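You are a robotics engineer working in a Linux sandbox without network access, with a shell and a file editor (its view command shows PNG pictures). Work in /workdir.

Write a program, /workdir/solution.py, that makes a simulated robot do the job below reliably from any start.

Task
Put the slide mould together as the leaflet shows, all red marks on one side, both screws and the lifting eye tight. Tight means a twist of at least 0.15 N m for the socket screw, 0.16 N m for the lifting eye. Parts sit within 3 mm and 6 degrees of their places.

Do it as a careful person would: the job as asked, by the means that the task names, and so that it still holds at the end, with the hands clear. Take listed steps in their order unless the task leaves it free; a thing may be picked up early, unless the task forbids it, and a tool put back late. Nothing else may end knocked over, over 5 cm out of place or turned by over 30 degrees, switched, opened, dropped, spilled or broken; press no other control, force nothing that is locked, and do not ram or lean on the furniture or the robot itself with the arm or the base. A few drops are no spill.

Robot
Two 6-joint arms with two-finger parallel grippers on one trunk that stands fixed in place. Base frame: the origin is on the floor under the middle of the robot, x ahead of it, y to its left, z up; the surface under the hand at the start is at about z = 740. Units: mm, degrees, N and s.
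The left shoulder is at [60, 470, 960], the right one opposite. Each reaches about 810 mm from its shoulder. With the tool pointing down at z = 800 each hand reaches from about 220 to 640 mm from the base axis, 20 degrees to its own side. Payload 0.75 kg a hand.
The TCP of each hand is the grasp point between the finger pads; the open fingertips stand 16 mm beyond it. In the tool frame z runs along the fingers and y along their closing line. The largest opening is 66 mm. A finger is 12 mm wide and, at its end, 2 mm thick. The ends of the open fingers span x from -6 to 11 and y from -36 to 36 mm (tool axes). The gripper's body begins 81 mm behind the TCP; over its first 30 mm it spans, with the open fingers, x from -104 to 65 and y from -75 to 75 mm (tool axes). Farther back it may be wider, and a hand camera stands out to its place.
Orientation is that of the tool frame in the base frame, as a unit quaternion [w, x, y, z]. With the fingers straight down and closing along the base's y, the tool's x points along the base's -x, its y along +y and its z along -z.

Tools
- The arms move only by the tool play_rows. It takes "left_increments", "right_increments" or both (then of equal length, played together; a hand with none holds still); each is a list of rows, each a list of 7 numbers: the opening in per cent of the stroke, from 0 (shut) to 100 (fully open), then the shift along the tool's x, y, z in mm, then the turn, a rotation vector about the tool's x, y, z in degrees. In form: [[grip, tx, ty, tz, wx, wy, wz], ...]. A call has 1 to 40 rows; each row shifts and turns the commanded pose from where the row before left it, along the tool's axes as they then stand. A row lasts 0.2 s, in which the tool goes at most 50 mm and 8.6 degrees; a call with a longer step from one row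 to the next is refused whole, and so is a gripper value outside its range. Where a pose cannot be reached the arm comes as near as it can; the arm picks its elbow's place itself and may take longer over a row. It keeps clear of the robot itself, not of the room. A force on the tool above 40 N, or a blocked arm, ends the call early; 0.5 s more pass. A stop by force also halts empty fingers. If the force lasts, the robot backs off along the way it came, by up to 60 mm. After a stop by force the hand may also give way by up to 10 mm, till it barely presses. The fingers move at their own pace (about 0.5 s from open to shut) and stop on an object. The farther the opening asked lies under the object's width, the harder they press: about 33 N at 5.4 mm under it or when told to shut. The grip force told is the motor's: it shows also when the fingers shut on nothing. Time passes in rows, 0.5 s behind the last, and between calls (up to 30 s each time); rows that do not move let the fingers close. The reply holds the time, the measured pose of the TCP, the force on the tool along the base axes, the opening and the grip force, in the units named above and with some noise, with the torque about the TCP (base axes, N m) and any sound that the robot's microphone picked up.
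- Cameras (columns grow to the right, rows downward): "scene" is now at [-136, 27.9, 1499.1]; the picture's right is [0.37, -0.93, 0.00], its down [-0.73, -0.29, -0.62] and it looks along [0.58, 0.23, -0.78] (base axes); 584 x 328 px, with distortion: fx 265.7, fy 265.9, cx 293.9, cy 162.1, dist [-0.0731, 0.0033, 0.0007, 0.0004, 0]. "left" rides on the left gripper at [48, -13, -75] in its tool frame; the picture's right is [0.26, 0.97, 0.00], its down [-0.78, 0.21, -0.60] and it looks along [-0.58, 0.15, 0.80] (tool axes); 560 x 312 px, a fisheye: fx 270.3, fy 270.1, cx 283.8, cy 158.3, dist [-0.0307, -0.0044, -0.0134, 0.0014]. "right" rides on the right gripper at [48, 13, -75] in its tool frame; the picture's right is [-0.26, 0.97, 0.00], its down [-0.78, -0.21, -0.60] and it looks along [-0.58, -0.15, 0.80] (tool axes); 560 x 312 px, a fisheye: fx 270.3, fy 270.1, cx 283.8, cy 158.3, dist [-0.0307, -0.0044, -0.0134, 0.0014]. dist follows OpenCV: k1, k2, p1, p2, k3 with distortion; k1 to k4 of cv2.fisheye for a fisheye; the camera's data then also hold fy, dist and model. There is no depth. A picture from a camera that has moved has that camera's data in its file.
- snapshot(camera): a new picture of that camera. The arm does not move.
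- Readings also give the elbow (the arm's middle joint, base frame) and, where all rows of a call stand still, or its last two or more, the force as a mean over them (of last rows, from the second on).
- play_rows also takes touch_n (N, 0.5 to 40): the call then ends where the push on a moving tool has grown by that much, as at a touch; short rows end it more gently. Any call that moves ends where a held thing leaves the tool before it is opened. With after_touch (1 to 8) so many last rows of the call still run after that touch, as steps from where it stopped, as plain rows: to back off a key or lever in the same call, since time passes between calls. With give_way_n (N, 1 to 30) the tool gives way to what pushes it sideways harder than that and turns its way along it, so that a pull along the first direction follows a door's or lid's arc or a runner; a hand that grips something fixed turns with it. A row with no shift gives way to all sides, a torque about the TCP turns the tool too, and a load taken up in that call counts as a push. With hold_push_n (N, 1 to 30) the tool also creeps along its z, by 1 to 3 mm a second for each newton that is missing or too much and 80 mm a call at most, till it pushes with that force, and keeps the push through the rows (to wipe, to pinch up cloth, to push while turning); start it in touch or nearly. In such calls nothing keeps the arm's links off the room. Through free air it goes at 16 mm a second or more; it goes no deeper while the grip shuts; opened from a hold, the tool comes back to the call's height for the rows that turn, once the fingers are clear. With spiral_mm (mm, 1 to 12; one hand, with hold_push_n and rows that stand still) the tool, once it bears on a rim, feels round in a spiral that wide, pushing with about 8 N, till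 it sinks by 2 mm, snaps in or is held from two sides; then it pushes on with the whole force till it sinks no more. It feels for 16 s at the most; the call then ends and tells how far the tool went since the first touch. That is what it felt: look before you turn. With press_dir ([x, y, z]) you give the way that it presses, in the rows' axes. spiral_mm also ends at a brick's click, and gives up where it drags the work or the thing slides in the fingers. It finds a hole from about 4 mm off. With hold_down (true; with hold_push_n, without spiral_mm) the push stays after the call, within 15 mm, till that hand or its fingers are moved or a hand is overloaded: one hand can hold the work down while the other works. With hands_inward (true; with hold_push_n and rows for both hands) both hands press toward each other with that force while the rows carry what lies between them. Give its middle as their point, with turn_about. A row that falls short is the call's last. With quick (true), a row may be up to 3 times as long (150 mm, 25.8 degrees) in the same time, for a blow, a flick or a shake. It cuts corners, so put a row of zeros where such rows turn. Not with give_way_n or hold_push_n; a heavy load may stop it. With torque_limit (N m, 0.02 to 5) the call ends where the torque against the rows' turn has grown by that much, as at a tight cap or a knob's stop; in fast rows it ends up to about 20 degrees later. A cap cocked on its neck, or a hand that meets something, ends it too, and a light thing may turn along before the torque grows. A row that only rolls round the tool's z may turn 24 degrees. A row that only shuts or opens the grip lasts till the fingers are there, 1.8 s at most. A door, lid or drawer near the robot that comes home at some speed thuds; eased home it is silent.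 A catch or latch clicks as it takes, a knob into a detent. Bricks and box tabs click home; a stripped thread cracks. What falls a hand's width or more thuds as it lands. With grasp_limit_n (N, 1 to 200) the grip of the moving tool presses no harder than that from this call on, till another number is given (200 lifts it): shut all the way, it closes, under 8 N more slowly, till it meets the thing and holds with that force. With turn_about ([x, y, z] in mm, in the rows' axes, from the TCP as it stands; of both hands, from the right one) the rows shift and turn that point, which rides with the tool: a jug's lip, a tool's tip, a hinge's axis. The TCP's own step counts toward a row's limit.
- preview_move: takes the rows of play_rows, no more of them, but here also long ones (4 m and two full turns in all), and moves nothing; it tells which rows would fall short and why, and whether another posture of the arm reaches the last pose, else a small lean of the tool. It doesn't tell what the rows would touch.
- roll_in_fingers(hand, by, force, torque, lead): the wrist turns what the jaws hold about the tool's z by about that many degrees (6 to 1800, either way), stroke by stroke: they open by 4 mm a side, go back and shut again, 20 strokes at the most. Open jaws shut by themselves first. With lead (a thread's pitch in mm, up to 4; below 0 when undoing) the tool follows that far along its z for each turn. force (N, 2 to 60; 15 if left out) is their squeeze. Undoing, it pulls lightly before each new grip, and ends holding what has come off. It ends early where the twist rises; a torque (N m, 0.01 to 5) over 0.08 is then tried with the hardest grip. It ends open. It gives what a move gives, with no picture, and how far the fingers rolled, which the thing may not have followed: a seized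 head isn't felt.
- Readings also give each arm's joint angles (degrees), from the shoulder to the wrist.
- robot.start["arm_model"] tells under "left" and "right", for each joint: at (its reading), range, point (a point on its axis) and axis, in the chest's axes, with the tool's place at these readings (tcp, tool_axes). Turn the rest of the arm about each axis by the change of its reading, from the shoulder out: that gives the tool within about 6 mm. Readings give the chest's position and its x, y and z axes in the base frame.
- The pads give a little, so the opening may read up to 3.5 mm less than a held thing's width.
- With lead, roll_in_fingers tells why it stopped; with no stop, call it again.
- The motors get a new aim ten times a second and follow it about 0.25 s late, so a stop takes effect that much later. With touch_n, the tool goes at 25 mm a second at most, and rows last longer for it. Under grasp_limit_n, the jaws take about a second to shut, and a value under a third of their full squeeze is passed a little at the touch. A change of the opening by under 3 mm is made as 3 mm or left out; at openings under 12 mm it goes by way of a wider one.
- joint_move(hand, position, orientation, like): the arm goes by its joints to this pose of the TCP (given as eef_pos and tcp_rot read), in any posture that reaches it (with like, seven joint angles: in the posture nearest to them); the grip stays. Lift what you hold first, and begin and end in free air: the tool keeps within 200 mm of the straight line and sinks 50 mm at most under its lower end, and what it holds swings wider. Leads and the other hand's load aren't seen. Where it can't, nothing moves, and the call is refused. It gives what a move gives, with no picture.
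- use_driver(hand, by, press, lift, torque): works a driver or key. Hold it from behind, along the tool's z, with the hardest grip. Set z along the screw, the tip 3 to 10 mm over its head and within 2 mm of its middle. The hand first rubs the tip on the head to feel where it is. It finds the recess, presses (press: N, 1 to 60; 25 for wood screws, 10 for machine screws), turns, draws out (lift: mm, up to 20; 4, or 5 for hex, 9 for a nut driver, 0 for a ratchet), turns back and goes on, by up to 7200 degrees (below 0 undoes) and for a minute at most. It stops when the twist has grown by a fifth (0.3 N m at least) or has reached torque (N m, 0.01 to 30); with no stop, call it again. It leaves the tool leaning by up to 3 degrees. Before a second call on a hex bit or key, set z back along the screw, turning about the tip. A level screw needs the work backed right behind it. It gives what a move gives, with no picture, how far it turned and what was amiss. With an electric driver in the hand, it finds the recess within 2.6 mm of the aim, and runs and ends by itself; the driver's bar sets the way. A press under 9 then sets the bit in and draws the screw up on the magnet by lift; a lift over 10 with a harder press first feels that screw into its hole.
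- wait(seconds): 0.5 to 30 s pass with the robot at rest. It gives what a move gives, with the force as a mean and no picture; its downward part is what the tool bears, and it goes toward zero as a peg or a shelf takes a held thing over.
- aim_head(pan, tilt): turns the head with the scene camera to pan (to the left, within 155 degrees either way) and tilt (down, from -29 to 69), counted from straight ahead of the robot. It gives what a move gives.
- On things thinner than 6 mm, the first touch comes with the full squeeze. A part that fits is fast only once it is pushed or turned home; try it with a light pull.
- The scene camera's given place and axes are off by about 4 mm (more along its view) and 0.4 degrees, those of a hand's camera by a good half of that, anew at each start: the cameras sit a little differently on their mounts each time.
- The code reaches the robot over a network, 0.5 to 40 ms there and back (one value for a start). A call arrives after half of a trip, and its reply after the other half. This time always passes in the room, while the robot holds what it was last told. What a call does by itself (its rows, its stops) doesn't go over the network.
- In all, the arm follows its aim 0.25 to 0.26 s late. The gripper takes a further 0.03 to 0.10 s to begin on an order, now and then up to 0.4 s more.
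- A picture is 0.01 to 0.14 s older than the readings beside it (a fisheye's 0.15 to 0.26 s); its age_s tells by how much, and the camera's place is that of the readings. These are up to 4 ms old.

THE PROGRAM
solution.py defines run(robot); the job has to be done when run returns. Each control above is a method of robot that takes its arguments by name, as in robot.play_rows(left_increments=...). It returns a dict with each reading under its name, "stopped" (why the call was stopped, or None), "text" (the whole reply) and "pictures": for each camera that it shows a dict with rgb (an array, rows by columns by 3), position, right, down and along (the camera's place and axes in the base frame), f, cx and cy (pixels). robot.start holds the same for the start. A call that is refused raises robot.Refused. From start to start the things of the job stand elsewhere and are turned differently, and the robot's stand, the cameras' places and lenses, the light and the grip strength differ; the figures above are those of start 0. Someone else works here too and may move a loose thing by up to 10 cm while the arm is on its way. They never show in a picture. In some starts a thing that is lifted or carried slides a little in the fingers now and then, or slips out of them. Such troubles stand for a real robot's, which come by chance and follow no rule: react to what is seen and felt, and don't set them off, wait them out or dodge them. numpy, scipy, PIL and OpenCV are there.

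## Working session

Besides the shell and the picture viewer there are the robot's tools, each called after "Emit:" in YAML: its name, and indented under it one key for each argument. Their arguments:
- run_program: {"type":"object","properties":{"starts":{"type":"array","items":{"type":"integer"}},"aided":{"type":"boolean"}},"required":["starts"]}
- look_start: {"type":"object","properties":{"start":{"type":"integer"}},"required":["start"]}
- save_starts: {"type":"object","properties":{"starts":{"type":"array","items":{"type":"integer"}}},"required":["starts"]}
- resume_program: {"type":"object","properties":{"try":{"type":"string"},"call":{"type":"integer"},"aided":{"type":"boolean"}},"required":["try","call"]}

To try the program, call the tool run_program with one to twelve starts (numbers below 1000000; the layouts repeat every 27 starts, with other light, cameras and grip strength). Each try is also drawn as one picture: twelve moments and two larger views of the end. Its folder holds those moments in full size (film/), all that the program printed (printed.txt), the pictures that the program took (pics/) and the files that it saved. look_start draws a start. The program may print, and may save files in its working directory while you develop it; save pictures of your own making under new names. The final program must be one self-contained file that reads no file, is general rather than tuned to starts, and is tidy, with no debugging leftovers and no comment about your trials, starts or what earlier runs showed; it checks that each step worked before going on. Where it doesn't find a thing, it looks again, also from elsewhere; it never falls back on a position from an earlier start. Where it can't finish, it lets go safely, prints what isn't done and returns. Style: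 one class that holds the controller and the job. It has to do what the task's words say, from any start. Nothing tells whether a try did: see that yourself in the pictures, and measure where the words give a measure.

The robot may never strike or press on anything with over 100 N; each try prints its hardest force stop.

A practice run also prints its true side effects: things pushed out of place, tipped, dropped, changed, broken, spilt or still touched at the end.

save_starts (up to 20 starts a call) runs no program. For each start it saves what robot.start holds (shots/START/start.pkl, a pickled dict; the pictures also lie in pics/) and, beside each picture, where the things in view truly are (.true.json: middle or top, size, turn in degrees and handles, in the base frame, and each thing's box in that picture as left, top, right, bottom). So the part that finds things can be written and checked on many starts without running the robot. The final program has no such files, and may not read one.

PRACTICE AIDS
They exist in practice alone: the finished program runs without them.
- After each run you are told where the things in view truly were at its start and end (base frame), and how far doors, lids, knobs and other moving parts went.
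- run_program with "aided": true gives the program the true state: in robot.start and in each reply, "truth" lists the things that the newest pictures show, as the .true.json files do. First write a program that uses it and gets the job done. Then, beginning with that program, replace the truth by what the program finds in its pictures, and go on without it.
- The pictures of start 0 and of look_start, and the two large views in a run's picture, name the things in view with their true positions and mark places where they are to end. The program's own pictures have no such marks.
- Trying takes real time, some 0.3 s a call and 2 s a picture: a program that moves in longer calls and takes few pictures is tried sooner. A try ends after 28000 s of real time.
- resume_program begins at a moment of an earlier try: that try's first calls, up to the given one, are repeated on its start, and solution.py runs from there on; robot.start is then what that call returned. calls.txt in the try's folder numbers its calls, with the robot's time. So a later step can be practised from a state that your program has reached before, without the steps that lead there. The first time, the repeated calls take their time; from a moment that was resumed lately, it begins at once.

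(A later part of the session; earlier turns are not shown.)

```bash
cd /workdir; cat src/f_job.py
```

```text
# ---------------------------------------------------------------- the job

TABLE_AREA = (170, 760, -440, 660)
NUDGE = 125.0
TRIES = 12
PITCH = 1.25
TWIST = 0.24
HOLD_STARTS = [(0, 0, 0, 4), (0, 0, 0, 9), (7, 0, 0, 6), (-7, 0, 0, 6), (0, 0, 5, 4), (0, 0, -5, 4), (0, 5, 0, 6),
               (0, -5, 0, 6), (0, 0, 11, 4), (0, 0, -10, 4), (15, 0, 0, 6), (-15, 0, 0, 6), (26, 0, 0, 6), (-26, 0, 0, 6)]
RUB = [(-2, -1.5), (-5, -3), (-5, -1), (-5, 1), (-5, 3), (-2, 3), (2, 3), (5, 3), (5, 1), (5, -1), (5, -3), (2, -1.5), (0, 0)]
SURVEY = {'left': [('base', 0, 0), ('base', 0, -70), ('base', 0, 70), ('top plate', 0, 0), ('cavity plate', -15, 0),
                   ('top plate', 15, 60)],
          'right': [('rack', 0, 0), ('rack', 0, 70), ('rack', -15, -70), ('core', -10, 0), ('base', 20, 0),
                    ('base', 20, 60)]}


def new_thing(name, on=None, place=None):
    """It stands at place on another thing, or on the table; pose is None while it is held or lost.

    A lost part was last at the point last, and may have dropped into one of its homes."""
    return Record(name=name, kind=KINDS[name], shape=SHAPES[name], pose=None, on=on, place=place, seat=None, last=None,
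                  homes=[], barred=set(), turned=0.0, stuck=False, done=False)


def square(point, half):
    return point[0] - half, point[0] + half, point[1] - half, point[1] + half


def coloured(view, kind, pose):
    """Tells whether a picture lacks grey where a yellow or red part would be."""
    grey = sample(view, view.colours['grey'], carry(pose, kind.marks[0][0][2])[None]).mean()
    return kind.colour not in ('yellow', 'red') or grey < 0.6


def middle_of(thing, pose=None):
    return carry(thing.pose if pose is None else pose, thing.kind.middle)


class MouldJob:
    """Works the robot's arms and cameras, and puts the slide mould together with them."""

    def __init__(self, robot):
        self.robot, self.now = robot, robot.start
        self.arms = [new_arm('left', 1), new_arm('right', -1)]
        self.things = [new_thing(name) for name in ('base', 'top plate', 'cavity plate', 'core', 'rack', 'insert', 'bush', 'eye')]
        self.base, self.rack = self.thing('base'), self.thing('rack')
        self.things += [new_thing(name, self.rack, frame(place)) for name, place in RACKED]
        self.scene = self.wall = self.offside = self.clutter = None
        self.calibrated = False

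    # ------------------------------------------------------------ readings and moves

    def call(self, tool, **options):
        reply = getattr(self.robot, tool)(**options)
        if 'time_s' in reply:
            self.now = reply
        self.record(tool, options, reply)  #D
        return reply

    def reading(self, arm, name):
        return self.now[f'{arm.name}_{name}']

    def told_pose(self, arm):
        return pose_of(self.reading(arm, 'eef_pos'), self.reading(arm, 'tcp_rot'))

    def joints(self, arm):
        """The joint angles as read; the tool's pose tells them more finely than their own readings."""
        joints, spare = solve(arm.told, self.told_pose(arm))
        return joints if spare > 0.5 else np.delete(self.reading(arm, 'joint angles'), 2)

    def tool(self, arm):
        """Where the tool truly is."""
        return pose_at(arm, self.joints(arm) + arm.zeros)

    def sync(self, arm):
        """Sets the command, which is no longer known after a stop, to a pose at which the arm stays where it is."""
        joints = self.joints(arm)
        aim = joints - (lag_terms(arm, joints, np.zeros(6)) * arm.lag).sum(1)
        pose = pose_at(arm.told, aim)
        try:
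            self.call('joint_move', hand=arm.name, position=pose[:3, 3].tolist(), like=np.insert(aim, 2, 0).tolist(),
                      orientation=np.roll(Rotation.from_matrix(pose[:3, :3]).as_quat(), 1).tolist())
        except self.robot.Refused:
            self.log('  sync refused')  #D
            aim = joints
        arm.aim = aim

    def play(self, arm, aims=(), still=0, **options):
        """Takes the command through joint angles, then holds it for some rows. Gives why it was stopped, or None."""
        if arm.aim is None:
            self.sync(arm)
        steps = []
        poses = [pose_at(arm.told, joints) for joints in [arm.aim, *aims]]
        for start, end in zip(poses, poses[1:]):
            step = step_between(start, end)
            count = int(max(np.linalg.norm(step[:3]) / 48, np.linalg.norm(step[3:]) / 8.4)) + 1
            stages = [between(start, end, index / count) for index in range(count + 1)]
            steps += [step_between(a, b).tolist() for a, b in zip(stages, stages[1:])]
        rows = [[100 * arm.opening / STROKE, *step] for step in steps + [[0] * 6] * still]
        for first in range(0, len(rows), 40):
            reply = self.call('play_rows', **{f'{arm.name}_increments': rows[first:first + 40]}, **options)
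            stop = reply['stopped'] or ('out of reach' if 'out of reach' in reply['text'] else None)
            if stop or 'spiral_mm' in options:
                for other in self.arms:
                    other.aim = None
                self.sync(arm)
                if arm.part and 'left the tool' in str(stop):
                    self.miss(arm)
                return stop
        arm.aim = [arm.aim, *aims][-1]
        return None

    def glide(self, arm, path, free=True, **options):
        """Takes the arm through true joint angles, ahead of its lag. In free air it learns that lag, and must get there."""
        if arm.aim is None:
            self.sync(arm)
        here = self.joints(arm)
        lag, run, aims = here - arm.aim, np.zeros(6), []
        for joints in path - arm.zeros:
            change = joints - here
            run = np.where(change * run >= 0, run + change, change)
            expected = (lag_terms(arm, joints, np.sign(change)) * arm.lag).sum(1)
            lag = lag + (expected - lag) * (1 - np.exp(-np.abs(change) / 0.2))
            aims.append(joints - lag)
            here = joints
        arm.parked = False
        stop = self.play(arm, aims, **options)
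        self.note_lag(arm, here, run, free and not stop)  #D
        if free and stop:
            raise RuntimeError(f'the {arm.name} arm did not get there: {stop}')
        if free:
            learn_lag(arm, here, run, self.joints(arm) - arm.aim)
        return stop

    def line(self, arm, pose, step=15, **options):
        return self.glide(arm, joint_path(arm, straight(arm, self.tool(arm), pose, step)), **options)

    def rise(self, arm, height):
        """Goes straight up, slowly at first."""
        start = self.tool(arm)
        self.line(arm, raised(start, 10), 4, free=False)
        self.line(arm, raised(start, height), 8)

    def travel(self, arm, pose):
        """Takes the tool to a pose, over all that stands in its way, with the other arm parked."""
        for other in self.arms:
            if other is not arm:
                self.park(other)
        self.glide(arm, way_to(arm, self.room(), self.tool(arm), pose))

    def park(self, arm):
        if not arm.parked:
            self.glide(arm, way_to(arm, self.room(), self.tool(arm), arm.park))
            arm.parked = True

    def grip(self, arm, opening):
        """Moves the fingers, and gives the opening that they come to."""
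        arm.opening = opening
        for _ in range(3):
            if not self.play(arm, still=3):
                break
        return self.reading(arm, 'opening')

    def seek(self, arm, force):
        """Feels for a hole in a spiral, pressing straight down."""
        down = -self.told_pose(arm)[2, :3]
        self.play(arm, still=10, hold_push_n=force, spiral_mm=4, press_dir=down.tolist())

    # ------------------------------------------------------------ what stands where

    def thing(self, name):
        return next(thing for thing in self.things if thing.name == name)

    def riders(self, thing):
        return [other for other in self.things if other.on is thing]

    def standing(self, but=None):
        """The things whose places are known, leaving out one and what it carries."""
        return [thing for thing in self.things
                if thing.pose is not None and (but is None or (thing is not but and thing.on is not but))]

    def room(self, but=None):
        return new_room(self.standing(but), self.wall, self.clutter)

    def settle(self, thing, pose):
        """Notes where a thing is, and with it all that it carries. None: its place isn't known."""
        if pose is not None and thing.kind.large and thing.on is None:
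            pose = flat(*pose[:2, 3], TABLE, yaw_of(pose))
        thing.pose = pose
        for rider in self.riders(thing):
            rider.pose = None if pose is None else pose @ rider.place

    def lodge(self, part, home):
        """Notes that a part stands at a place on another thing."""
        part.on, part.place, part.seat = home.on, home.place, home.seat
        self.settle(part, home.on.pose @ home.place)

    def uproot(self, thing):
        """Notes that a thing is no longer where it was."""
        thing.last = thing.pose[:3, 3]
        thing.homes = [Record(on=thing.on, place=thing.place, seat=thing.seat)] if thing.on else []
        thing.on = thing.seat = None
        self.settle(thing, None)

    def miss(self, arm):
        """Notes that the held part has gone."""
        part, arm.part, arm.load = arm.part, None, None
        part.last = carry(self.tool(arm), arm.hold[:3, 3])
        raise RuntimeError(f'the {part.name} slipped out of the fingers')

    # ------------------------------------------------------------ looking

    def look(self, arm):
        """A picture from a hand's camera. The first ones tell, by the fingers, how the camera is mounted."""
        self.call('wait', seconds=0.5)
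        view = new_view(self.call('snapshot', camera=arm.name)['pictures'][arm.name])
        arm.opening_read = self.reading(arm, 'opening')
        if len(arm.mounts) < 6 and not arm.part:
            told = view.pose = inverse(self.told_pose(arm)) @ view.pose
            fingers = new_body(finger_shape(arm.opening_read), np.eye(4))
            found = fit(view, [fingers], told, (2, 2, 3.5, 0.25, 0.25, 0.25), 6)
            arm.mounts.append((found.score, step_between(found.pose, told)))
            best = max(score for score, _ in arm.mounts)
            arm.mount = moved(told, np.median([step for score, step in arm.mounts if score > best - 0.08], 0))
            self.log('mount', arm.name, found.score, arm.mounts[-1][1])  #D
        arm.view = view
        self.note_view(arm, view)  #D
        return aimed(arm, self.tool(arm), arm.opening_read)

    def look_at(self, arms, tools_of, bodies):
        """Looks at some bodies from the first safe pose, among those offered for each arm, that shows them well."""
        room, offers = self.room(), []
        for arm in arms:
            points = bulk(arm)
            for rank, tool in enumerate(tools_of(arm)):
                tool = within_reach(arm, tool)
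                cost = posture_costs(arm, tool)
                if np.isfinite(cost) and headroom(room.wide, tool, points) > (8 if self.calibrated else 40):
                    view = aimed(arm, tool, max(arm.opening, arm.opening_read if arm.part else 0))
                    others = self.near(bodies[0].pose[:3, 3]) + [body for body in bodies if not hasattr(body, 'kind')]
                    shown = sum(len(visible(view, body, others)) for body in bodies)
                    offers.append((shown, rank + 0.3 * cost + arm.parked, arm, tool))
        if not offers:
            raise RuntimeError('there is no place from which to look')
        most = max(offer[0] for offer in offers)
        _, _, arm, tool = min((offer for offer in offers if offer[0] >= 0.7 * most), key=lambda offer: offer[1])
        self.travel(arm, tool)
        return self.look(arm)

    def look_over(self, arms, body, point, distance, rolls=(0, 80, -80)):
        """Looks at a body from well above it."""
        return self.look_at(arms, lambda arm: viewpoints(arm, point, distance, (0, -20, 20, 40, 55), rolls), [body])

    def near(self, point, but=None):
        return [thing for thing in self.standing(but)
                if np.linalg.norm(thing.pose[:2, 3] - point[:2]) < (300 if thing.kind.large else 150)]

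    def measure(self, view, thing, pose, doubt, spread=None):
        """Fits a thing, with all that it carries, to a picture, starting from a pose."""
        kind = thing.kind
        if spread is None and not kind.large:
            spread = (5, 5, 0, 0, 0, 0 if kind.round and abs(pose[2, 2]) > 0.9 else 10)
        elif spread is None and not view.fisheye:
            spread = (5, 5, 0 if self.calibrated else 5, 0, 0, 4)
        elif spread is None:
            spread = (5, 5, 1.5, 0.3, 0.3, 3) if self.calibrated else (12, 12, 12, 4, 4, 4)
        bodies = [new_body(kind.shape, pose)] + [new_body(rider.shape, pose @ rider.place) for rider in self.riders(thing)]
        origin = frame(middle_of(thing, pose))
        tinted = thing.name == 'eye' and origin[2, 3] < TABLE + 20
        found = fit(view, bodies, origin, spread, doubt, self.near(origin[:3, 3], thing), tinted)
        found.pose = found.pose @ inverse(origin) @ pose
        return found

    def marks(self, thing, rest):
        """The colours by which a thing shows: on the rack, those of its parts; on the base, those of its highest plate."""
        riders = self.riders(thing)
        plates = [rider for rider in riders if rider.name.endswith('plate')]
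        if plates:
            plate = max(plates, key=lambda rider: rider.place[2, 3])
            return [(colour, weight, points if colour == 'any' else carry(plate.place, points))
                    for colour, weight, points in plate.kind.marks[0]]
        marks = list(thing.kind.marks[rest])
        for rider in riders if thing is self.rack else []:
            for colour, weight, points in rider.kind.marks[0]:
                points = carry(rider.place, points)
                share = {'pin': 0.05, 'washer': 0.1, 'screw': 0.2}.get(rider.name, 0.25)
                marks.append((colour, weight * share, points[points[:, 2] > 22][:10]))
        return [mark for mark in marks if len(mark[2])]

    def guesses(self, view, thing, area, count=3):
        """Where, within an area of the table, a picture may show a thing; the likeliest first."""
        kind, found = thing.kind, []
        for index, rest in enumerate(kind.rests):
            long = np.ptp(carry(rest, kind.points)[:, :2], axis=0).max() > 50
            turns = [0] if kind.round and abs(rest[2, 2]) > 0.9 else range(0, 360, 5 if long else 15)
            pitch = 3 if kind.large else 1.25 if view.fisheye else 2
            for colour, pose in spot(view, self.marks(thing, index), area, turns, pitch, self.standing(thing), count,
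                                     lambda places: kind.large | ~self.offside[cells_of(places)]):
                found.append(self.measure(view, thing, pose @ rest, 2.5 * pitch))
< truncated lines 300-593 >
... self.reading(arm, 'opening') < 0.4 * arm.grasp.width:
            self.miss(arm)

    def let_go(self, arm, pose, seat=None):
        """Opens the fingers on a part that has come to rest at a pose, and rises clear of it."""
        part, grasp = arm.part, arm.grasp
        top = carry(pose, part.kind.points)[:, 2].max() - carry(self.tool(arm), TIPS)[:, 2].min()
        arm.part = arm.load = None
        if seat:
            self.lodge(part, Record(on=self.base, place=inverse(self.base.pose) @ pose, seat=seat))
        else:
            self.settle(part, pose)
        self.grip(arm, grasp.width + 4 if seat and seat.tight else grasp.opening)
        self.rise(arm, max(45, top + 15))

    def set_down(self, arm, pose):
        """Puts the held part on the table."""
        tool = raised(pose @ inverse(arm.hold), arm.grasp.short)
        self.travel(arm, raised(tool, 30))
        self.check_grip(arm)
        self.line(arm, raised(tool, 12), 8)
        arm.load = None
        self.line(arm, raised(tool, 0.5 if arm.grasp.short else -1.5), 4, free=False)
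        shift = (self.tool(arm) @ arm.hold - pose)[:3, 3]
        self.log('  set down', shift)  #D
        self.let_go(arm, shifted(pose, shift * (1, 1, 0)))

    def line_up(self, arm, seat, place):
        """Brings the held part just over its seat, by sight. Gives the pose that it is to come to."""
        part = arm.part
        above = raised(self.base.pose @ place @ inverse(arm.hold), seat.entry + 18)
        ahead, aside = unit(above[:3, 0] * (1, 1, 0)), unit(above[:3, 1] * (1, 1, 0))
        steps = [100 * ahead, 110 * aside, -110 * aside, 70 * ahead + 70 * aside, 70 * ahead - 70 * aside]
        offers = [shifted(above, step + 12 * Z) for step in steps]
        if not part.name.endswith('plate'):
            offers = [above, raised(above, 15), raised(above, 35), shifted(above, 40 * ahead + 30 * Z)]
        before = self.base.pose
        view = self.look_at([arm], lambda arm: offers, [self.base] + self.riders(self.base))
        self.check_grip(arm)
        self.weigh_up(view, arm)
        close = self.keep_up_with(view, arm, self.base)
        goal = self.base.pose @ place
        if not close or np.linalg.norm((self.base.pose - before)[:2, 3]) > 15:
            if not np.isfinite(grasp_costs(arm, self.room(), goal[None], arm.grasp, seat, True)[0]):
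                raise RuntimeError('the base has been moved')
            self.travel(arm, raised(goal @ inverse(arm.hold), seat.entry + 30))
            self.track(self.look(arm), self.base, widely=False)
            goal = self.base.pose @ place
        if np.linalg.norm((self.tool(arm) @ arm.hold - goal)[:2, 3]) > 12:
            self.line(arm, raised(goal @ inverse(arm.hold), seat.entry + 30), 12)
            self.line(arm, raised(goal @ inverse(arm.hold), seat.entry + 14), 8)
            self.weigh_up(self.look(arm), arm)
        return goal

    def lower(self, arm, seat, goal):
        """Lowers the held part into its seat, feeling for the way where it catches. Tells whether it got there."""
        tool, last = goal @ inverse(arm.hold), max(seat.short, arm.grasp.short)
        self.line(arm, raised(tool, max(seat.entry, last) + 3), 4)
        self.log('  over seat', step_between(goal, self.tool(arm) @ arm.hold))  #D
        depths = [depth for depth in np.arange(seat.entry - 7, last + 2, -10)] + [last]
        for depth in depths:
            final = depth == last
            if final:
                load, arm.load = arm.load, None if not last else arm.load
            self.line(arm, raised(tool, depth - (2.5 if final and not last else 0)), 3, free=False)
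            gap = (self.tool(arm) - tool)[:3, 3]
            self.log('  lowered to', depth, gap, self.reading(arm, 'ft_force'))  #D
            limit = min(depth + 3.5, seat.entry - 1.7) if final else depth + 3.5
            if final and arm.part.name == 'core':
                limit = 2.2
                if gap[2] > 1:
                    corners = [carry(goal, (x, y, -2.5)) - goal[:3, 3] for x, y in RUB]
                    self.glide(arm, joint_path(arm, [shifted(tool, corner) for corner in corners]), free=False)
            elif gap[2] > limit and seat.entry > 2:
                self.seek(arm, 8)
            gap = (self.tool(arm) - tool)[:3, 3]
            self.log('  then', gap)  #D
            if gap[2] > limit and seat.entry > 2:
                arm.load = load if final else arm.load
                return False
            if gap[2] < last + 1:
                break
            tool = shifted(tool, gap * (1, 1, 0))
        return True

    def put_in(self, arm, seat, pose):
        """Puts the held part into a seat on the base. The eye gets its first turn there, so that it stands."""
        part, place = arm.part, inverse(self.base.pose) @ pose
        part.homes.append(Record(on=self.base, place=place, seat=seat))
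        for _ in range(3):
            goal = self.line_up(arm, seat, place)
            if self.lower(arm, seat, goal):
                break
            self.rise(arm, max(15, seat.entry + 18 - (self.tool(arm) @ arm.hold - goal)[2, 3]))
        else:
            raise RuntimeError(f'the {part.name} does not go in')
        if seat.thread and part.name == 'eye':
            start = self.tool(arm)
            foot = (goal[:3, 3] + carry(start, arm.hold[:3, 3])) / 2
            self.glide(arm, first_stroke(arm, self.room(), raised(start, -2), foot), free=False)
            part.turned = -turn_of(self.tool(arm) @ inverse(start))[2] % 360
            self.log('  first stroke', part.turned, (self.tool(arm) @ arm.hold - goal)[:3, 3])  #D
            goal = goal @ flat(0, 0, 0, -part.turned)
        self.let_go(arm, goal, seat)

    # ------------------------------------------------------------ tightening, pressing and checking

    def tighten(self, part):
        """Turns a screw or the eye, which stands in its thread, stroke by stroke till it is tight."""
        seat, room, eye = part.seat, self.room(part), part.name == 'eye'
        foot = carry(self.base.pose, seat.place[:3, 3])
        plans = [plan for plan in (strokes_at(arm, room, foot, eye) for arm in self.arms) if plan]
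        if not plans:
            raise RuntimeError(f'there is no room to turn the {part.name}')
        strokes = min(plans, key=lambda plan: plan.cost)
        arm, facing_now, shift = strokes.arm, heading(part.pose[:3, 1]), np.zeros(3)
        self.log('STROKES', arm.name, strokes.cost, strokes.lean, len(strokes.poses))  #D

        def next_stroke():
            poses = [shifted(pose, shift + Z * max(0, strokes.fall - part.turned / 360 * PITCH)) for pose in strokes.poses]
            askew = [abs((heading(pose[:3, 1]) - facing_now + 90) % 180 - 90) * eye for pose in poses[:-4]]
            return poses[next((index for index, angle in enumerate(askew) if angle < 5.5), int(np.argmin(askew))):]

        arm.opening = strokes.opening + 6
        self.travel(arm, raised(next_stroke()[0], 40))
        if not self.track(self.look(arm), self.base, widely=False):
            self.keep_up_with(self.look(arm), arm, self.base)
            raise RuntimeError('the base has been moved')
        shift = (carry(self.base.pose, seat.place[:3, 3]) - foot) * (1, 1, 0)
        self.line(arm, next_stroke()[0], 6, free=False)
        full = 360 * seat.thread / PITCH
        for _ in range(int(2 * full / (10 * len(strokes.poses))) + 8):
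            poses = next_stroke()
            self.grip(arm, strokes.opening)
            self.glide(arm, way_back(arm, self.tool(arm), poses), free=False)
            width = self.grip(arm, 0)
            if not -4 < width - strokes.width < 3:
                raise RuntimeError(f'the fingers lost the {part.name} while turning it')
            start = self.joints(arm)
            stop = self.glide(arm, joint_path(arm, poses[1:]), free=False, torque_limit=TWIST)
            angle = sweep_of(arm, start, self.joints(arm))
            part.turned += angle
            facing_now = heading(self.tool(arm)[:3, 1])
            self.note_stroke(arm, part, part.turned, angle, width, stop, poses)  #D
            if stop and part.turned > 0.6 * full and angle < 35:
                break
        else:
            raise RuntimeError(f'the {part.name} does not get tight')
        self.grip(arm, strokes.opening)
        self.rise(arm, 45)
        part.place = seat.place @ flat(0, 0, -seat.thread, facing_now - 90 - yaw_of(self.base.pose))
        self.settle(self.base, self.base.pose)

    def press(self, part):
        """Pushes a part down with the tips of the shut fingers. Gives how far over its seat it is felt to be then."""
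        home = self.base.pose @ part.seat.place
        tools = np.array([pose @ new_grasp((0, 0, 0), 0, lean, 0, 0, depth=0).pose
                          for lean in (0, -15, 15, -30, 30) for pose in spins_of(frame(carry(home, part.kind.crown)))])
        room, offers = self.room(part), []
        for arm in self.arms:
            turns = np.array([np.linalg.norm(step_between(self.tool(arm), tool)[3:]) for tool in tools])
            costs = tool_costs(arm, room, raised_all(tools, 2), finger_points(0), 30)
            costs += turns / 60 + 8 * (1 + tools[:, 2, 2]) + 2 * arm.parked
            offers.append((costs.min(), arm, tools[costs.argmin()]))
        cost, arm, tool = min(offers, key=lambda offer: offer[0])
        height = (part.pose - home)[2, 3]
        if np.isfinite(cost):
            arm.opening = 0
            self.travel(arm, raised(tool, max(0, height) + 25))
            self.line(arm, raised(tool, max(0, height) + 10), 5)
            self.line(arm, raised(tool, -12), 3, free=False)
            self.log('  pressed', (self.tool(arm) - tool)[:3, 3], self.reading(arm, 'ft_force'))  #D
            height = (self.tool(arm) - tool)[2, 3]
            self.line(arm, raised(tool, height + 10), 4, free=False)
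            self.line(arm, raised(tool, height + 45), 10)
            arm.opening = 40
        return height

    def finish(self, part):
        """Sees to it that a part in its seat is home there and tight; else it is stuck, and has to be put in anew."""
        def height():
            if not self.inspect(part):
                self.uproot(part)
                raise RuntimeError(f'the {part.name} is not in its place')
            ends = part.kind.points if part.kind.large else [(0, 0, 0)]
            return (carry(part.place, ends) - carry(seat.place, ends))[:, 2].max() - 0.7 * part.kind.large

        seat = part.seat
        gap = height()
        if seat.thread and gap < 4:
            self.tighten(part)
            gap = height() + seat.thread
        elif gap > 2 or part.name.endswith('plug'):
            gap = self.press(part)
            gap = min(gap, height())
        part.done, part.stuck = gap < 2.5, gap > 2.5 and part.turned < 360
        if part.done:
            part.place = seat.place @ flat(0, 0, -seat.thread, yaw_of(part.place) * seat.spins)
            self.settle(self.base, self.base.pose)
        self.note_done(part, gap)  #D

    # ------------------------------------------------------------ the whole job

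    def hop(self, part, seat):
        """Takes a part one hop toward its seat; once it is seen to be home there, it is done."""
        for thing in [self.base] + [home.on for home in part.homes] + [part.on, part]:
            if thing and thing.pose is None:
                self.find(thing)
        if part.seat is not seat or part.stuck:
            route = self.plan(part, seat)
            if not self.take(part, route):
                return
            if route.seat:
                self.put_in(route.arm, route.seat, route.end)
            else:
                self.set_down(route.arm, route.end)
        if part.seat is seat:
            self.finish(part)

    def recover(self):
        """Puts down what a hand still holds, and lifts the hands clear."""
        for arm in self.arms:
            if arm.part:
                kind, room = arm.part.kind, self.room()
                stations = table_stations(kind, [arm], room, kind.rests)
                costs = [grasp_costs(arm, room, station.poses, arm.grasp, None, True) + station.cost for station in stations]
                best = min(range(len(costs)), key=lambda index: costs[index].min(), default=None)
                if best is None or not np.isfinite(costs[best].min()):
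                    raise RuntimeError(f'there is no room to put the {kind.name} down')
                self.rise(arm, 30)
                self.set_down(arm, stations[best].poses[costs[best].argmin()])
            elif not arm.parked:
                self.grip(arm, max(arm.opening, min(STROKE, self.reading(arm, 'opening') + 6)))
                self.rise(arm, 50)

    def assemble(self, name, seat):
        """Brings a part of that name into its seat, by as many hops and tries as it takes."""
        def remoteness(part):
            return min(np.linalg.norm((part.pose - arm.root)[:2, 3]) for arm in self.arms) if part.pose is not None else 999

        part = min((thing for thing in self.things if thing.name == name and not thing.done), key=remoteness)
        trouble = None
        for _ in range(TRIES):
            try:
                if trouble:
                    self.recover()
                trouble = None
                self.hop(part, seat)
            except (RuntimeError, self.robot.Refused) as error:
                trouble = error
                self.log('TROUBLE', trouble)  #D
            if part.done:
                return
        raise RuntimeError(trouble or f'the {name} could not be put in its place')

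    def get_ready(self):
        self.wall, self.clutter = np.zeros((len(MAP_X), len(MAP_Y))), np.zeros((len(MAP_X), len(MAP_Y)), bool)
        self.offside = self.clutter
        self.call('aim_head', pan=5, tilt=55)
        self.survey()
        self.calibrate_arms()
        self.survey()
        for name in ('insert', 'bush', 'eye'):
            self.locate(self.thing(name), thorough=False)
        self.chart()
        self.note_world()  #D

    def leave_off(self):
        """Lets go of whatever is held, and takes both hands clear."""
        for _ in range(3):
            try:
                self.recover()
                for arm in self.arms:
                    self.park(arm)
                return
            except (RuntimeError, self.robot.Refused) as trouble:
                print(f'While taking the hands clear: {trouble}.')

    def run(self):
        steps = list(STEPS)
        try:
            self.get_ready()
            while steps:
                self.assemble(*steps[0])
                steps.pop(0)
            print('The mould is put together.')
        except (RuntimeError, self.robot.Refused) as trouble:
            print(f'Stopped: {trouble}. Not done: {", ".join(name for name, _ in steps)}.')
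        self.leave_off()


def run(robot):
    MouldJob(robot).run()
```

```bash
cd /workdir; sed -n 298,596p src/f_job.py
```

```text
                                     lambda places: kind.large | ~self.offside[cells_of(places)]):
                found.append(self.measure(view, thing, pose @ rest, 2.5 * pitch))
                found[-1].colour = colour
        found.sort(key=lambda guess: -guess.score - guess.colour)
        self.note_guesses(view, thing, found)  #D
        return found

    def track(self, view, thing, widely=True):
        """Tells whether a picture shows a thing at its known place or, widely, as far off as someone may have moved it."""
        found = self.measure(view, thing, thing.pose, 5)
        self.note_fit('track', view, thing, found)  #D
        if found.score < thing.kind.sure + 0.15 and widely:
            for guess in self.guesses(view, thing, square(thing.pose[:3, 3], NUDGE)):
                likely = not thing.kind.large or angle_between(guess.pose[:3, 0], thing.pose[:3, 0]) < 60
                if likely and guess.score > found.score + 0.05 and guess.colour > thing.kind.plain / 2:
                    found = guess
        if found.score > thing.kind.sure:
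            self.settle(thing, found.pose)
        return found.score > thing.kind.sure

    def keep_up_with(self, view, arm, thing):
        """Tracks a thing in a close picture, and else in one from farther off. Tells whether the close one did."""
        if self.track(view, thing):
            return True
        if not self.track(self.look_over([arm], thing, middle_of(thing), 300), thing):
            self.uproot(thing)
            raise RuntimeError(f'the {thing.name} is not where it was')
        return False

    def sight(self, view, part):
        """Tells whether a picture shows a part on the thing that carries it, and notes just where."""
        found = self.measure(view, part, part.pose, 3, (2, 2, 0, 0, 0, 0 if part.kind.round else 6))
        self.note_fit('sight', view, part, found)  #D
        if found.score > 0.35:
            part.pose, part.place = found.pose, inverse(part.on.pose) @ found.pose
        return found.score > 0.35

    def inspect(self, part):
        """Looks how a part lies at its noted place on the base or the rack; tells whether it is there."""
        kind, carrier, nominal = part.kind, part.on, part.place
        spread = (0.7, 0.7, 4, 0, 0, 0) if kind.round else (2, 2, 4, 2, 2, 2) if kind.large else (0.7, 0.7, 4, 1, 1, 15)
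        starts = [frame(height * Z) for height in np.arange(0, (part.seat.entry if part.seat else 0) + 5, 4.5)]
        starts += [frame((4 * way, 0, 3.3), turn(-2.2 * way * Y)) for way in (-1, 1) if kind.large]
        point = carry(part.pose, kind.crown)

        def offers(arm, again):
            tool = self.tool(arm)
            close = [moved(tool, (*back, 0, 0, 0)) for back in ((0, 0, 0), (0, 0, -30), (40, 0, -40), (90, 0, -60))]
            far = viewpoints(arm, point, 240 if kind.large else 180, (0, -20, 20, 40), (80, -80) if again else (0, 80, -80))
            return far if again or np.linalg.norm(tool[:3, 3] - point) > 130 else close + far

        for again in (False, True):
            view = self.look_at(self.arms, lambda arm: offers(arm, again), [part])
            part.on = None
            under = self.measure(view, carrier, carrier.pose, 3)
            part.on = carrier
            self.note_fit('under', view, carrier, under)  #D
            pose = (under.pose if under.score > 0.45 else carrier.pose) @ nominal
            fits = [self.measure(view, part, pose @ start, 2.5, spread) for start in starts]
            found = max(fits, key=lambda found: found.score - 0.003 * abs((found.pose - pose)[2, 3]))
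            self.note_fit('seated', view, part, found)  #D
            self.log('  lies', step_between(pose, found.pose), coloured(view, kind, found.pose))  #D
            if found.score > kind.sure - 0.05 and coloured(view, kind, found.pose) and (found.pose - pose)[2, 3] > -6:
                part.place = nominal @ inverse(pose) @ found.pose
                self.settle(carrier, pose @ inverse(nominal))
                return True
        return False

    def weigh_up(self, view, arm):
        """Finds how the part lies in the fingers."""
        part, pivot = arm.part, frame(arm.grasp.middle)
        bare = Record(**{**vars(view), 'pose': arm.mount, 'screens': view.screens[:1]})
        spread = (2, 1, 2, 4, 5, 2) if part.kind.large else (2, 1, 2, 1, 3, 0) if part.kind.round else (2, 1, 2, 4, 4, 3)
        best = None
        for pitch, roll, slide, doubt in HOLD_STARTS:
            start = pivot @ frame(axes=turn((roll, pitch, 0))) @ inverse(pivot) @ arm.hold @ frame(slide * Z)
            found = fit(bare, [new_body(part.shape, start)], pivot, spread, doubt)
            if best is None or found.score > best.score + 0.04:
                best = Record(score=found.score, pose=found.pose @ inverse(pivot) @ start, seen=found.seen)
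            if best.score > 0.7:
                break
        self.note_hold(bare, arm, best)  #D
        if best.score > 0.5 and sum(best.seen) >= 8:
            arm.hold = best.pose
        view.screens[1:] = [new_body(part.shape, inverse(arm.mount) @ arm.hold)]

    # ------------------------------------------------------------ getting to know the place

    def survey(self):
        """Finds the large things, and what else is in the way, in a picture from the head."""
        for arm in self.arms:
            self.park(arm)
        view = self.scene = new_view(self.call('snapshot', camera='scene')['pictures']['scene'])
        large = [thing for thing in self.things[:5] if thing.on is None]
        if self.calibrated:
            steady = [body for thing in large if thing.pose is not None for body in [thing] + self.riders(thing)]
            found = fit(view, steady, view.pose, (6, 6, 8, 0.5, 0.5, 0.5), 12)
            view.pose = view.pose @ inverse(found.pose) @ view.pose
            self.log('scene camera', found.scores)  #D
        for thing in large:
            if thing.pose is not None and self.measure(view, thing, thing.pose, 3).score > 0.55:
                continue
            best = self.guesses(view, thing, TABLE_AREA)[0]
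            if best.score > 0.45:
                self.settle(thing, best.pose)
        self.chart()

    def chart(self):
        """Notes what the head's last picture shows besides the table and the known things."""
        self.offside, self.clutter = table_map(self.scene, self.standing())
        self.wall = back_wall(self.offside)

    def first_sight(self, view, thing):
        """Finds a large thing in a picture from a hand whose place is as yet some degrees and centimetres off."""
        best = None
        for _, pose in spot(view, self.marks(thing, 0), square(thing.pose[:3, 3], 45),
                            yaw_of(thing.pose) + np.arange(-9, 10, 3), 3, [], 2):
            ray = view.pose[:3, 3] - pose[:3, 3]
            for height in (0, -14, 14):
                found = self.measure(view, thing, shifted(pose, ray / ray[2] * height), 10)
                again = self.measure(view, thing, found.pose, 10) if found.score < 0.75 else found
                best = max([found, again] + [best] * bool(best), key=lambda guess: guess.score)
                if best.score > 0.75:
                    return best
        return best

    def calibrate_arms(self):
        """Looks at the large things from several sides with each hand, to learn where the arms truly point."""
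        sightings = []
        for arm in self.arms:
            self.look(arm)
            own = []
            for name, tilt, roll in SURVEY[arm.name] + [(name, tilt - 10, roll + 35) for name, tilt, roll in SURVEY[arm.name]]:
                thing = self.thing(name)
                if thing.pose is None or len(own) == 6:
                    continue
                tilts = tilt + np.array([0, 10, -10, 20, -20, 30, 40])
                try:
                    view = self.look_at([arm], lambda arm: viewpoints(arm, thing.pose[:3, 3], 260, tilts, [roll], 885), [thing])
                except RuntimeError:
                    continue
                found = self.first_sight(view, thing)
                self.note_fit('first', view, thing, found)  #D
                if found.score > 0.62:
                    own.append(new_sighting(arm, self.joints(arm), view, thing, found))
            if len(own) < 3:
                raise RuntimeError(f'the {arm.name} hand sees too little to find its bearings')
            sightings += own
        guesses = {thing.name: thing.pose for thing in self.standing()}
        while True:
            places, misfits = calibrate(self.arms, sightings, guesses)
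            self.log('misfits', misfits)  #D
            if misfits.max() < 2.5 or len(sightings) <= 8:
                break
            sightings.pop(misfits.argmax())
        for name, pose in places.items():
            self.settle(self.thing(name), pose)
        self.calibrated = True
        self.note_calibration()  #D

    def confirm(self, part, pose):
        """Looks closely, from two sides, at a place on the table where a part may lie; tells whether it does."""
        kind, found = part.kind, []
        for rolls in ((0, 80, -80), (-70, 70, 130, -130, 20)):
            point = middle_of(part, pose)
            try:
                view = self.look_over(self.arms, new_body(part.shape, pose), point, 250 if kind.large else 190, rolls)
            except RuntimeError:
                break
            likely = [guess for guess in self.guesses(view, part, square(point, 12 if found else 35), 4)
                      if guess.score > kind.sure + (-0.08 if found else 0.03) and guess.colour > kind.plain]
            if not likely or found and np.linalg.norm(middle_of(part, likely[0].pose) - point) > 5:
                return False
            found.append(likely[0])
            pose = likely[0].pose
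        if found:
            self.settle(part, max(found, key=lambda guess: guess.score).pose)
        return bool(found)

    def locate(self, part, thorough=True):
        """Finds a part on the table: where it last was, from the head, and else by going over it with the hands."""
        tried = []

        def follow(view, area, most):
            for guess in self.guesses(view, part, area, 10):
                point = middle_of(part, guess.pose)
                near = min(np.linalg.norm((point - arm.root[:3, 3])[:2]) for arm in self.arms) < 770
                fresh = all(np.linalg.norm(point - other) > 25 for other in tried)
                if most and near and fresh and guess.score + guess.colour > 0.55 and guess.colour > part.kind.plain / 2:
                    tried.append(point)
                    most -= 1
                    if self.confirm(part, guess.pose):
                        return True
            return False

        def search(point, distance):
            try:
                view = self.look_over(self.arms, new_body(SHAPES['insert'], frame(point)), point, distance)
            except RuntimeError:
                return False
            return follow(view, square(point, distance / 2), 2)

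        if part.last is not None and search(np.r_[part.last[:2], TABLE], 300):
            return
        if not follow(self.scene, TABLE_AREA, 5) and thorough and not any(search(point, 340) for point in SWEEP):
            raise RuntimeError(f'the {part.name} is nowhere to be seen')

    def find(self, thing):
        """Finds a lost thing: in a place into which it may have dropped, or else on the table."""
        for home in sorted(thing.homes, key=lambda home: np.linalg.norm(carry(home.on.pose, home.place[:3, 3]) - thing.last)):
            if np.linalg.norm((carry(home.on.pose, home.place[:3, 3]) - thing.last)[:2]) < 120:
                self.lodge(thing, home)
                if self.inspect(thing):
                    return
                thing.on = thing.seat = thing.pose = None
        self.survey()
        if thing.pose is None:
            self.locate(thing)
            self.chart()

    # ------------------------------------------------------------ taking and putting

    def plan(self, part, seat):
        """The next hop of a part on its way to its seat."""
        kind, room = part.kind, self.room(part)
        goal = self.base.pose @ seat.place
        stations = [new_station(spins_of(part.pose) if kind.round else [part.pose], part.seat)]
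        stations += table_stations(kind, self.arms, room, kind.rests[:1])
        if part.name == 'eye':
            stations += [new_station([pose], EYE_STAND) for pose in spins_of(self.base.pose @ EYE_STAND.place)]
        stations.append(new_station(spins_of(goal) if seat.spins else [goal], seat))
        route = best_route(kind, self.arms, room, stations, part.barred)
        if route is None and part.barred:
            part.barred.clear()
            return self.plan(part, seat)
        if route is None:
            raise RuntimeError(f'there is no way to take the {part.name} to its place')
        self.note_route(part, route)  #D
        return route

    def take(self, part, route):
        """Picks a part up. Gives False if it has been moved, so that the plan no longer holds."""
        arm, grasp = route.arm, route.grasp
        spin, planned = inverse(part.pose) @ route.start, route.start @ grasp.pose
        top = carry(route.start, part.kind.points)[:, 2].max()
        clear = max(25, top - carry(planned, TIPS)[:, 2].min() + 9)
        arm.opening = grasp.opening
        backs = [(90, 0, -95), (60, 0, -130), (0, 0, -100)] if part.kind.large else [(0, 0, -HOVER), (30, 0, -HOVER - 20)]
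        offers = [moved(planned, (*back, 0, 0, 0)) for back in backs] + [raised(planned, HOVER + 25), raised(planned, 150)]
        before, view = part.pose, self.look_at([arm], lambda arm: offers, [part])
        if not self.keep_up_with(view, arm, part.on or part):
            return False
        if part.on and not self.sight(view, part) and not self.inspect(part):
            self.uproot(part)
            raise RuntimeError(f'the {part.name} is not where it was')
        pose = part.pose
        if part.kind.round and abs(before[2, 2]) > 0.9:
            spin = frame(axes=pose[:3, :3].T @ route.start[:3, :3])
        tool = pose @ spin @ grasp.pose
        if np.linalg.norm(tool[:3, 3] - planned[:3, 3]) > 12 or np.linalg.norm(step_between(planned, tool)[3:]) > 12:
            return False
        if np.linalg.norm((self.tool(arm) - tool)[:2, 3]) > 12:
            self.line(arm, raised(tool, max(clear, 0.8 * (self.tool(arm) - tool)[2, 3])))
        self.line(arm, raised(tool, clear), 10)
        view = self.look(arm)
        if not self.track(view, part.on or part, widely=False) or part.on and not self.sight(view, part):
            part.barred.add((arm.name, route.number))
            return False
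        pose = part.pose @ spin
        tool = pose @ grasp.pose
        part.barred.add((arm.name, route.number))
        self.line(arm, raised(tool, -3.5 if grasp.floor == 0 and part.on is None else 0), 6, free=grasp.floor != 0)
        error = self.tool(arm)[:3, 3] - tool[:3, 3]
        self.log('  at grasp', error)  #D
        if error[2] > 3.5:
            raise RuntimeError(f'the fingers did not get down to the {part.name}')
        width = self.grip(arm, 0)
        self.log('  shut', width, 'of', grasp.width)  #D
        if not -5 < width - grasp.width < 2.5:
            self.grip(arm, grasp.opening)
            raise RuntimeError(f'the fingers did not close on the {part.name} as they should')
        offset = carry(inverse(self.tool(arm)) @ pose @ grasp.pose, grasp.middle) - grasp.middle
        arm.hold = frame(offset * (1, 0, 1)) @ inverse(grasp.pose) @ grasp.droop
        arm.part, arm.grasp = part, grasp
        arm.load = Record(place=carry(arm.hold, part.kind.middle), mass=part.kind.mass)
        height = max(45, part.seat.entry + 25 if part.seat else 0)
        self.uproot(part)
        part.barred.clear()
        part.stuck, part.turned = False, 0.0
        self.rise(arm, height)
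        self.check_grip(arm)
        self.weigh_up(self.look(arm), arm)
        return True

    def check_grip(self, arm):
        if self.reading(arm, 'opening') < 0.4 * arm.grasp.width:
            self.miss(arm)

    def let_go(self, arm, pose, seat=None):
```

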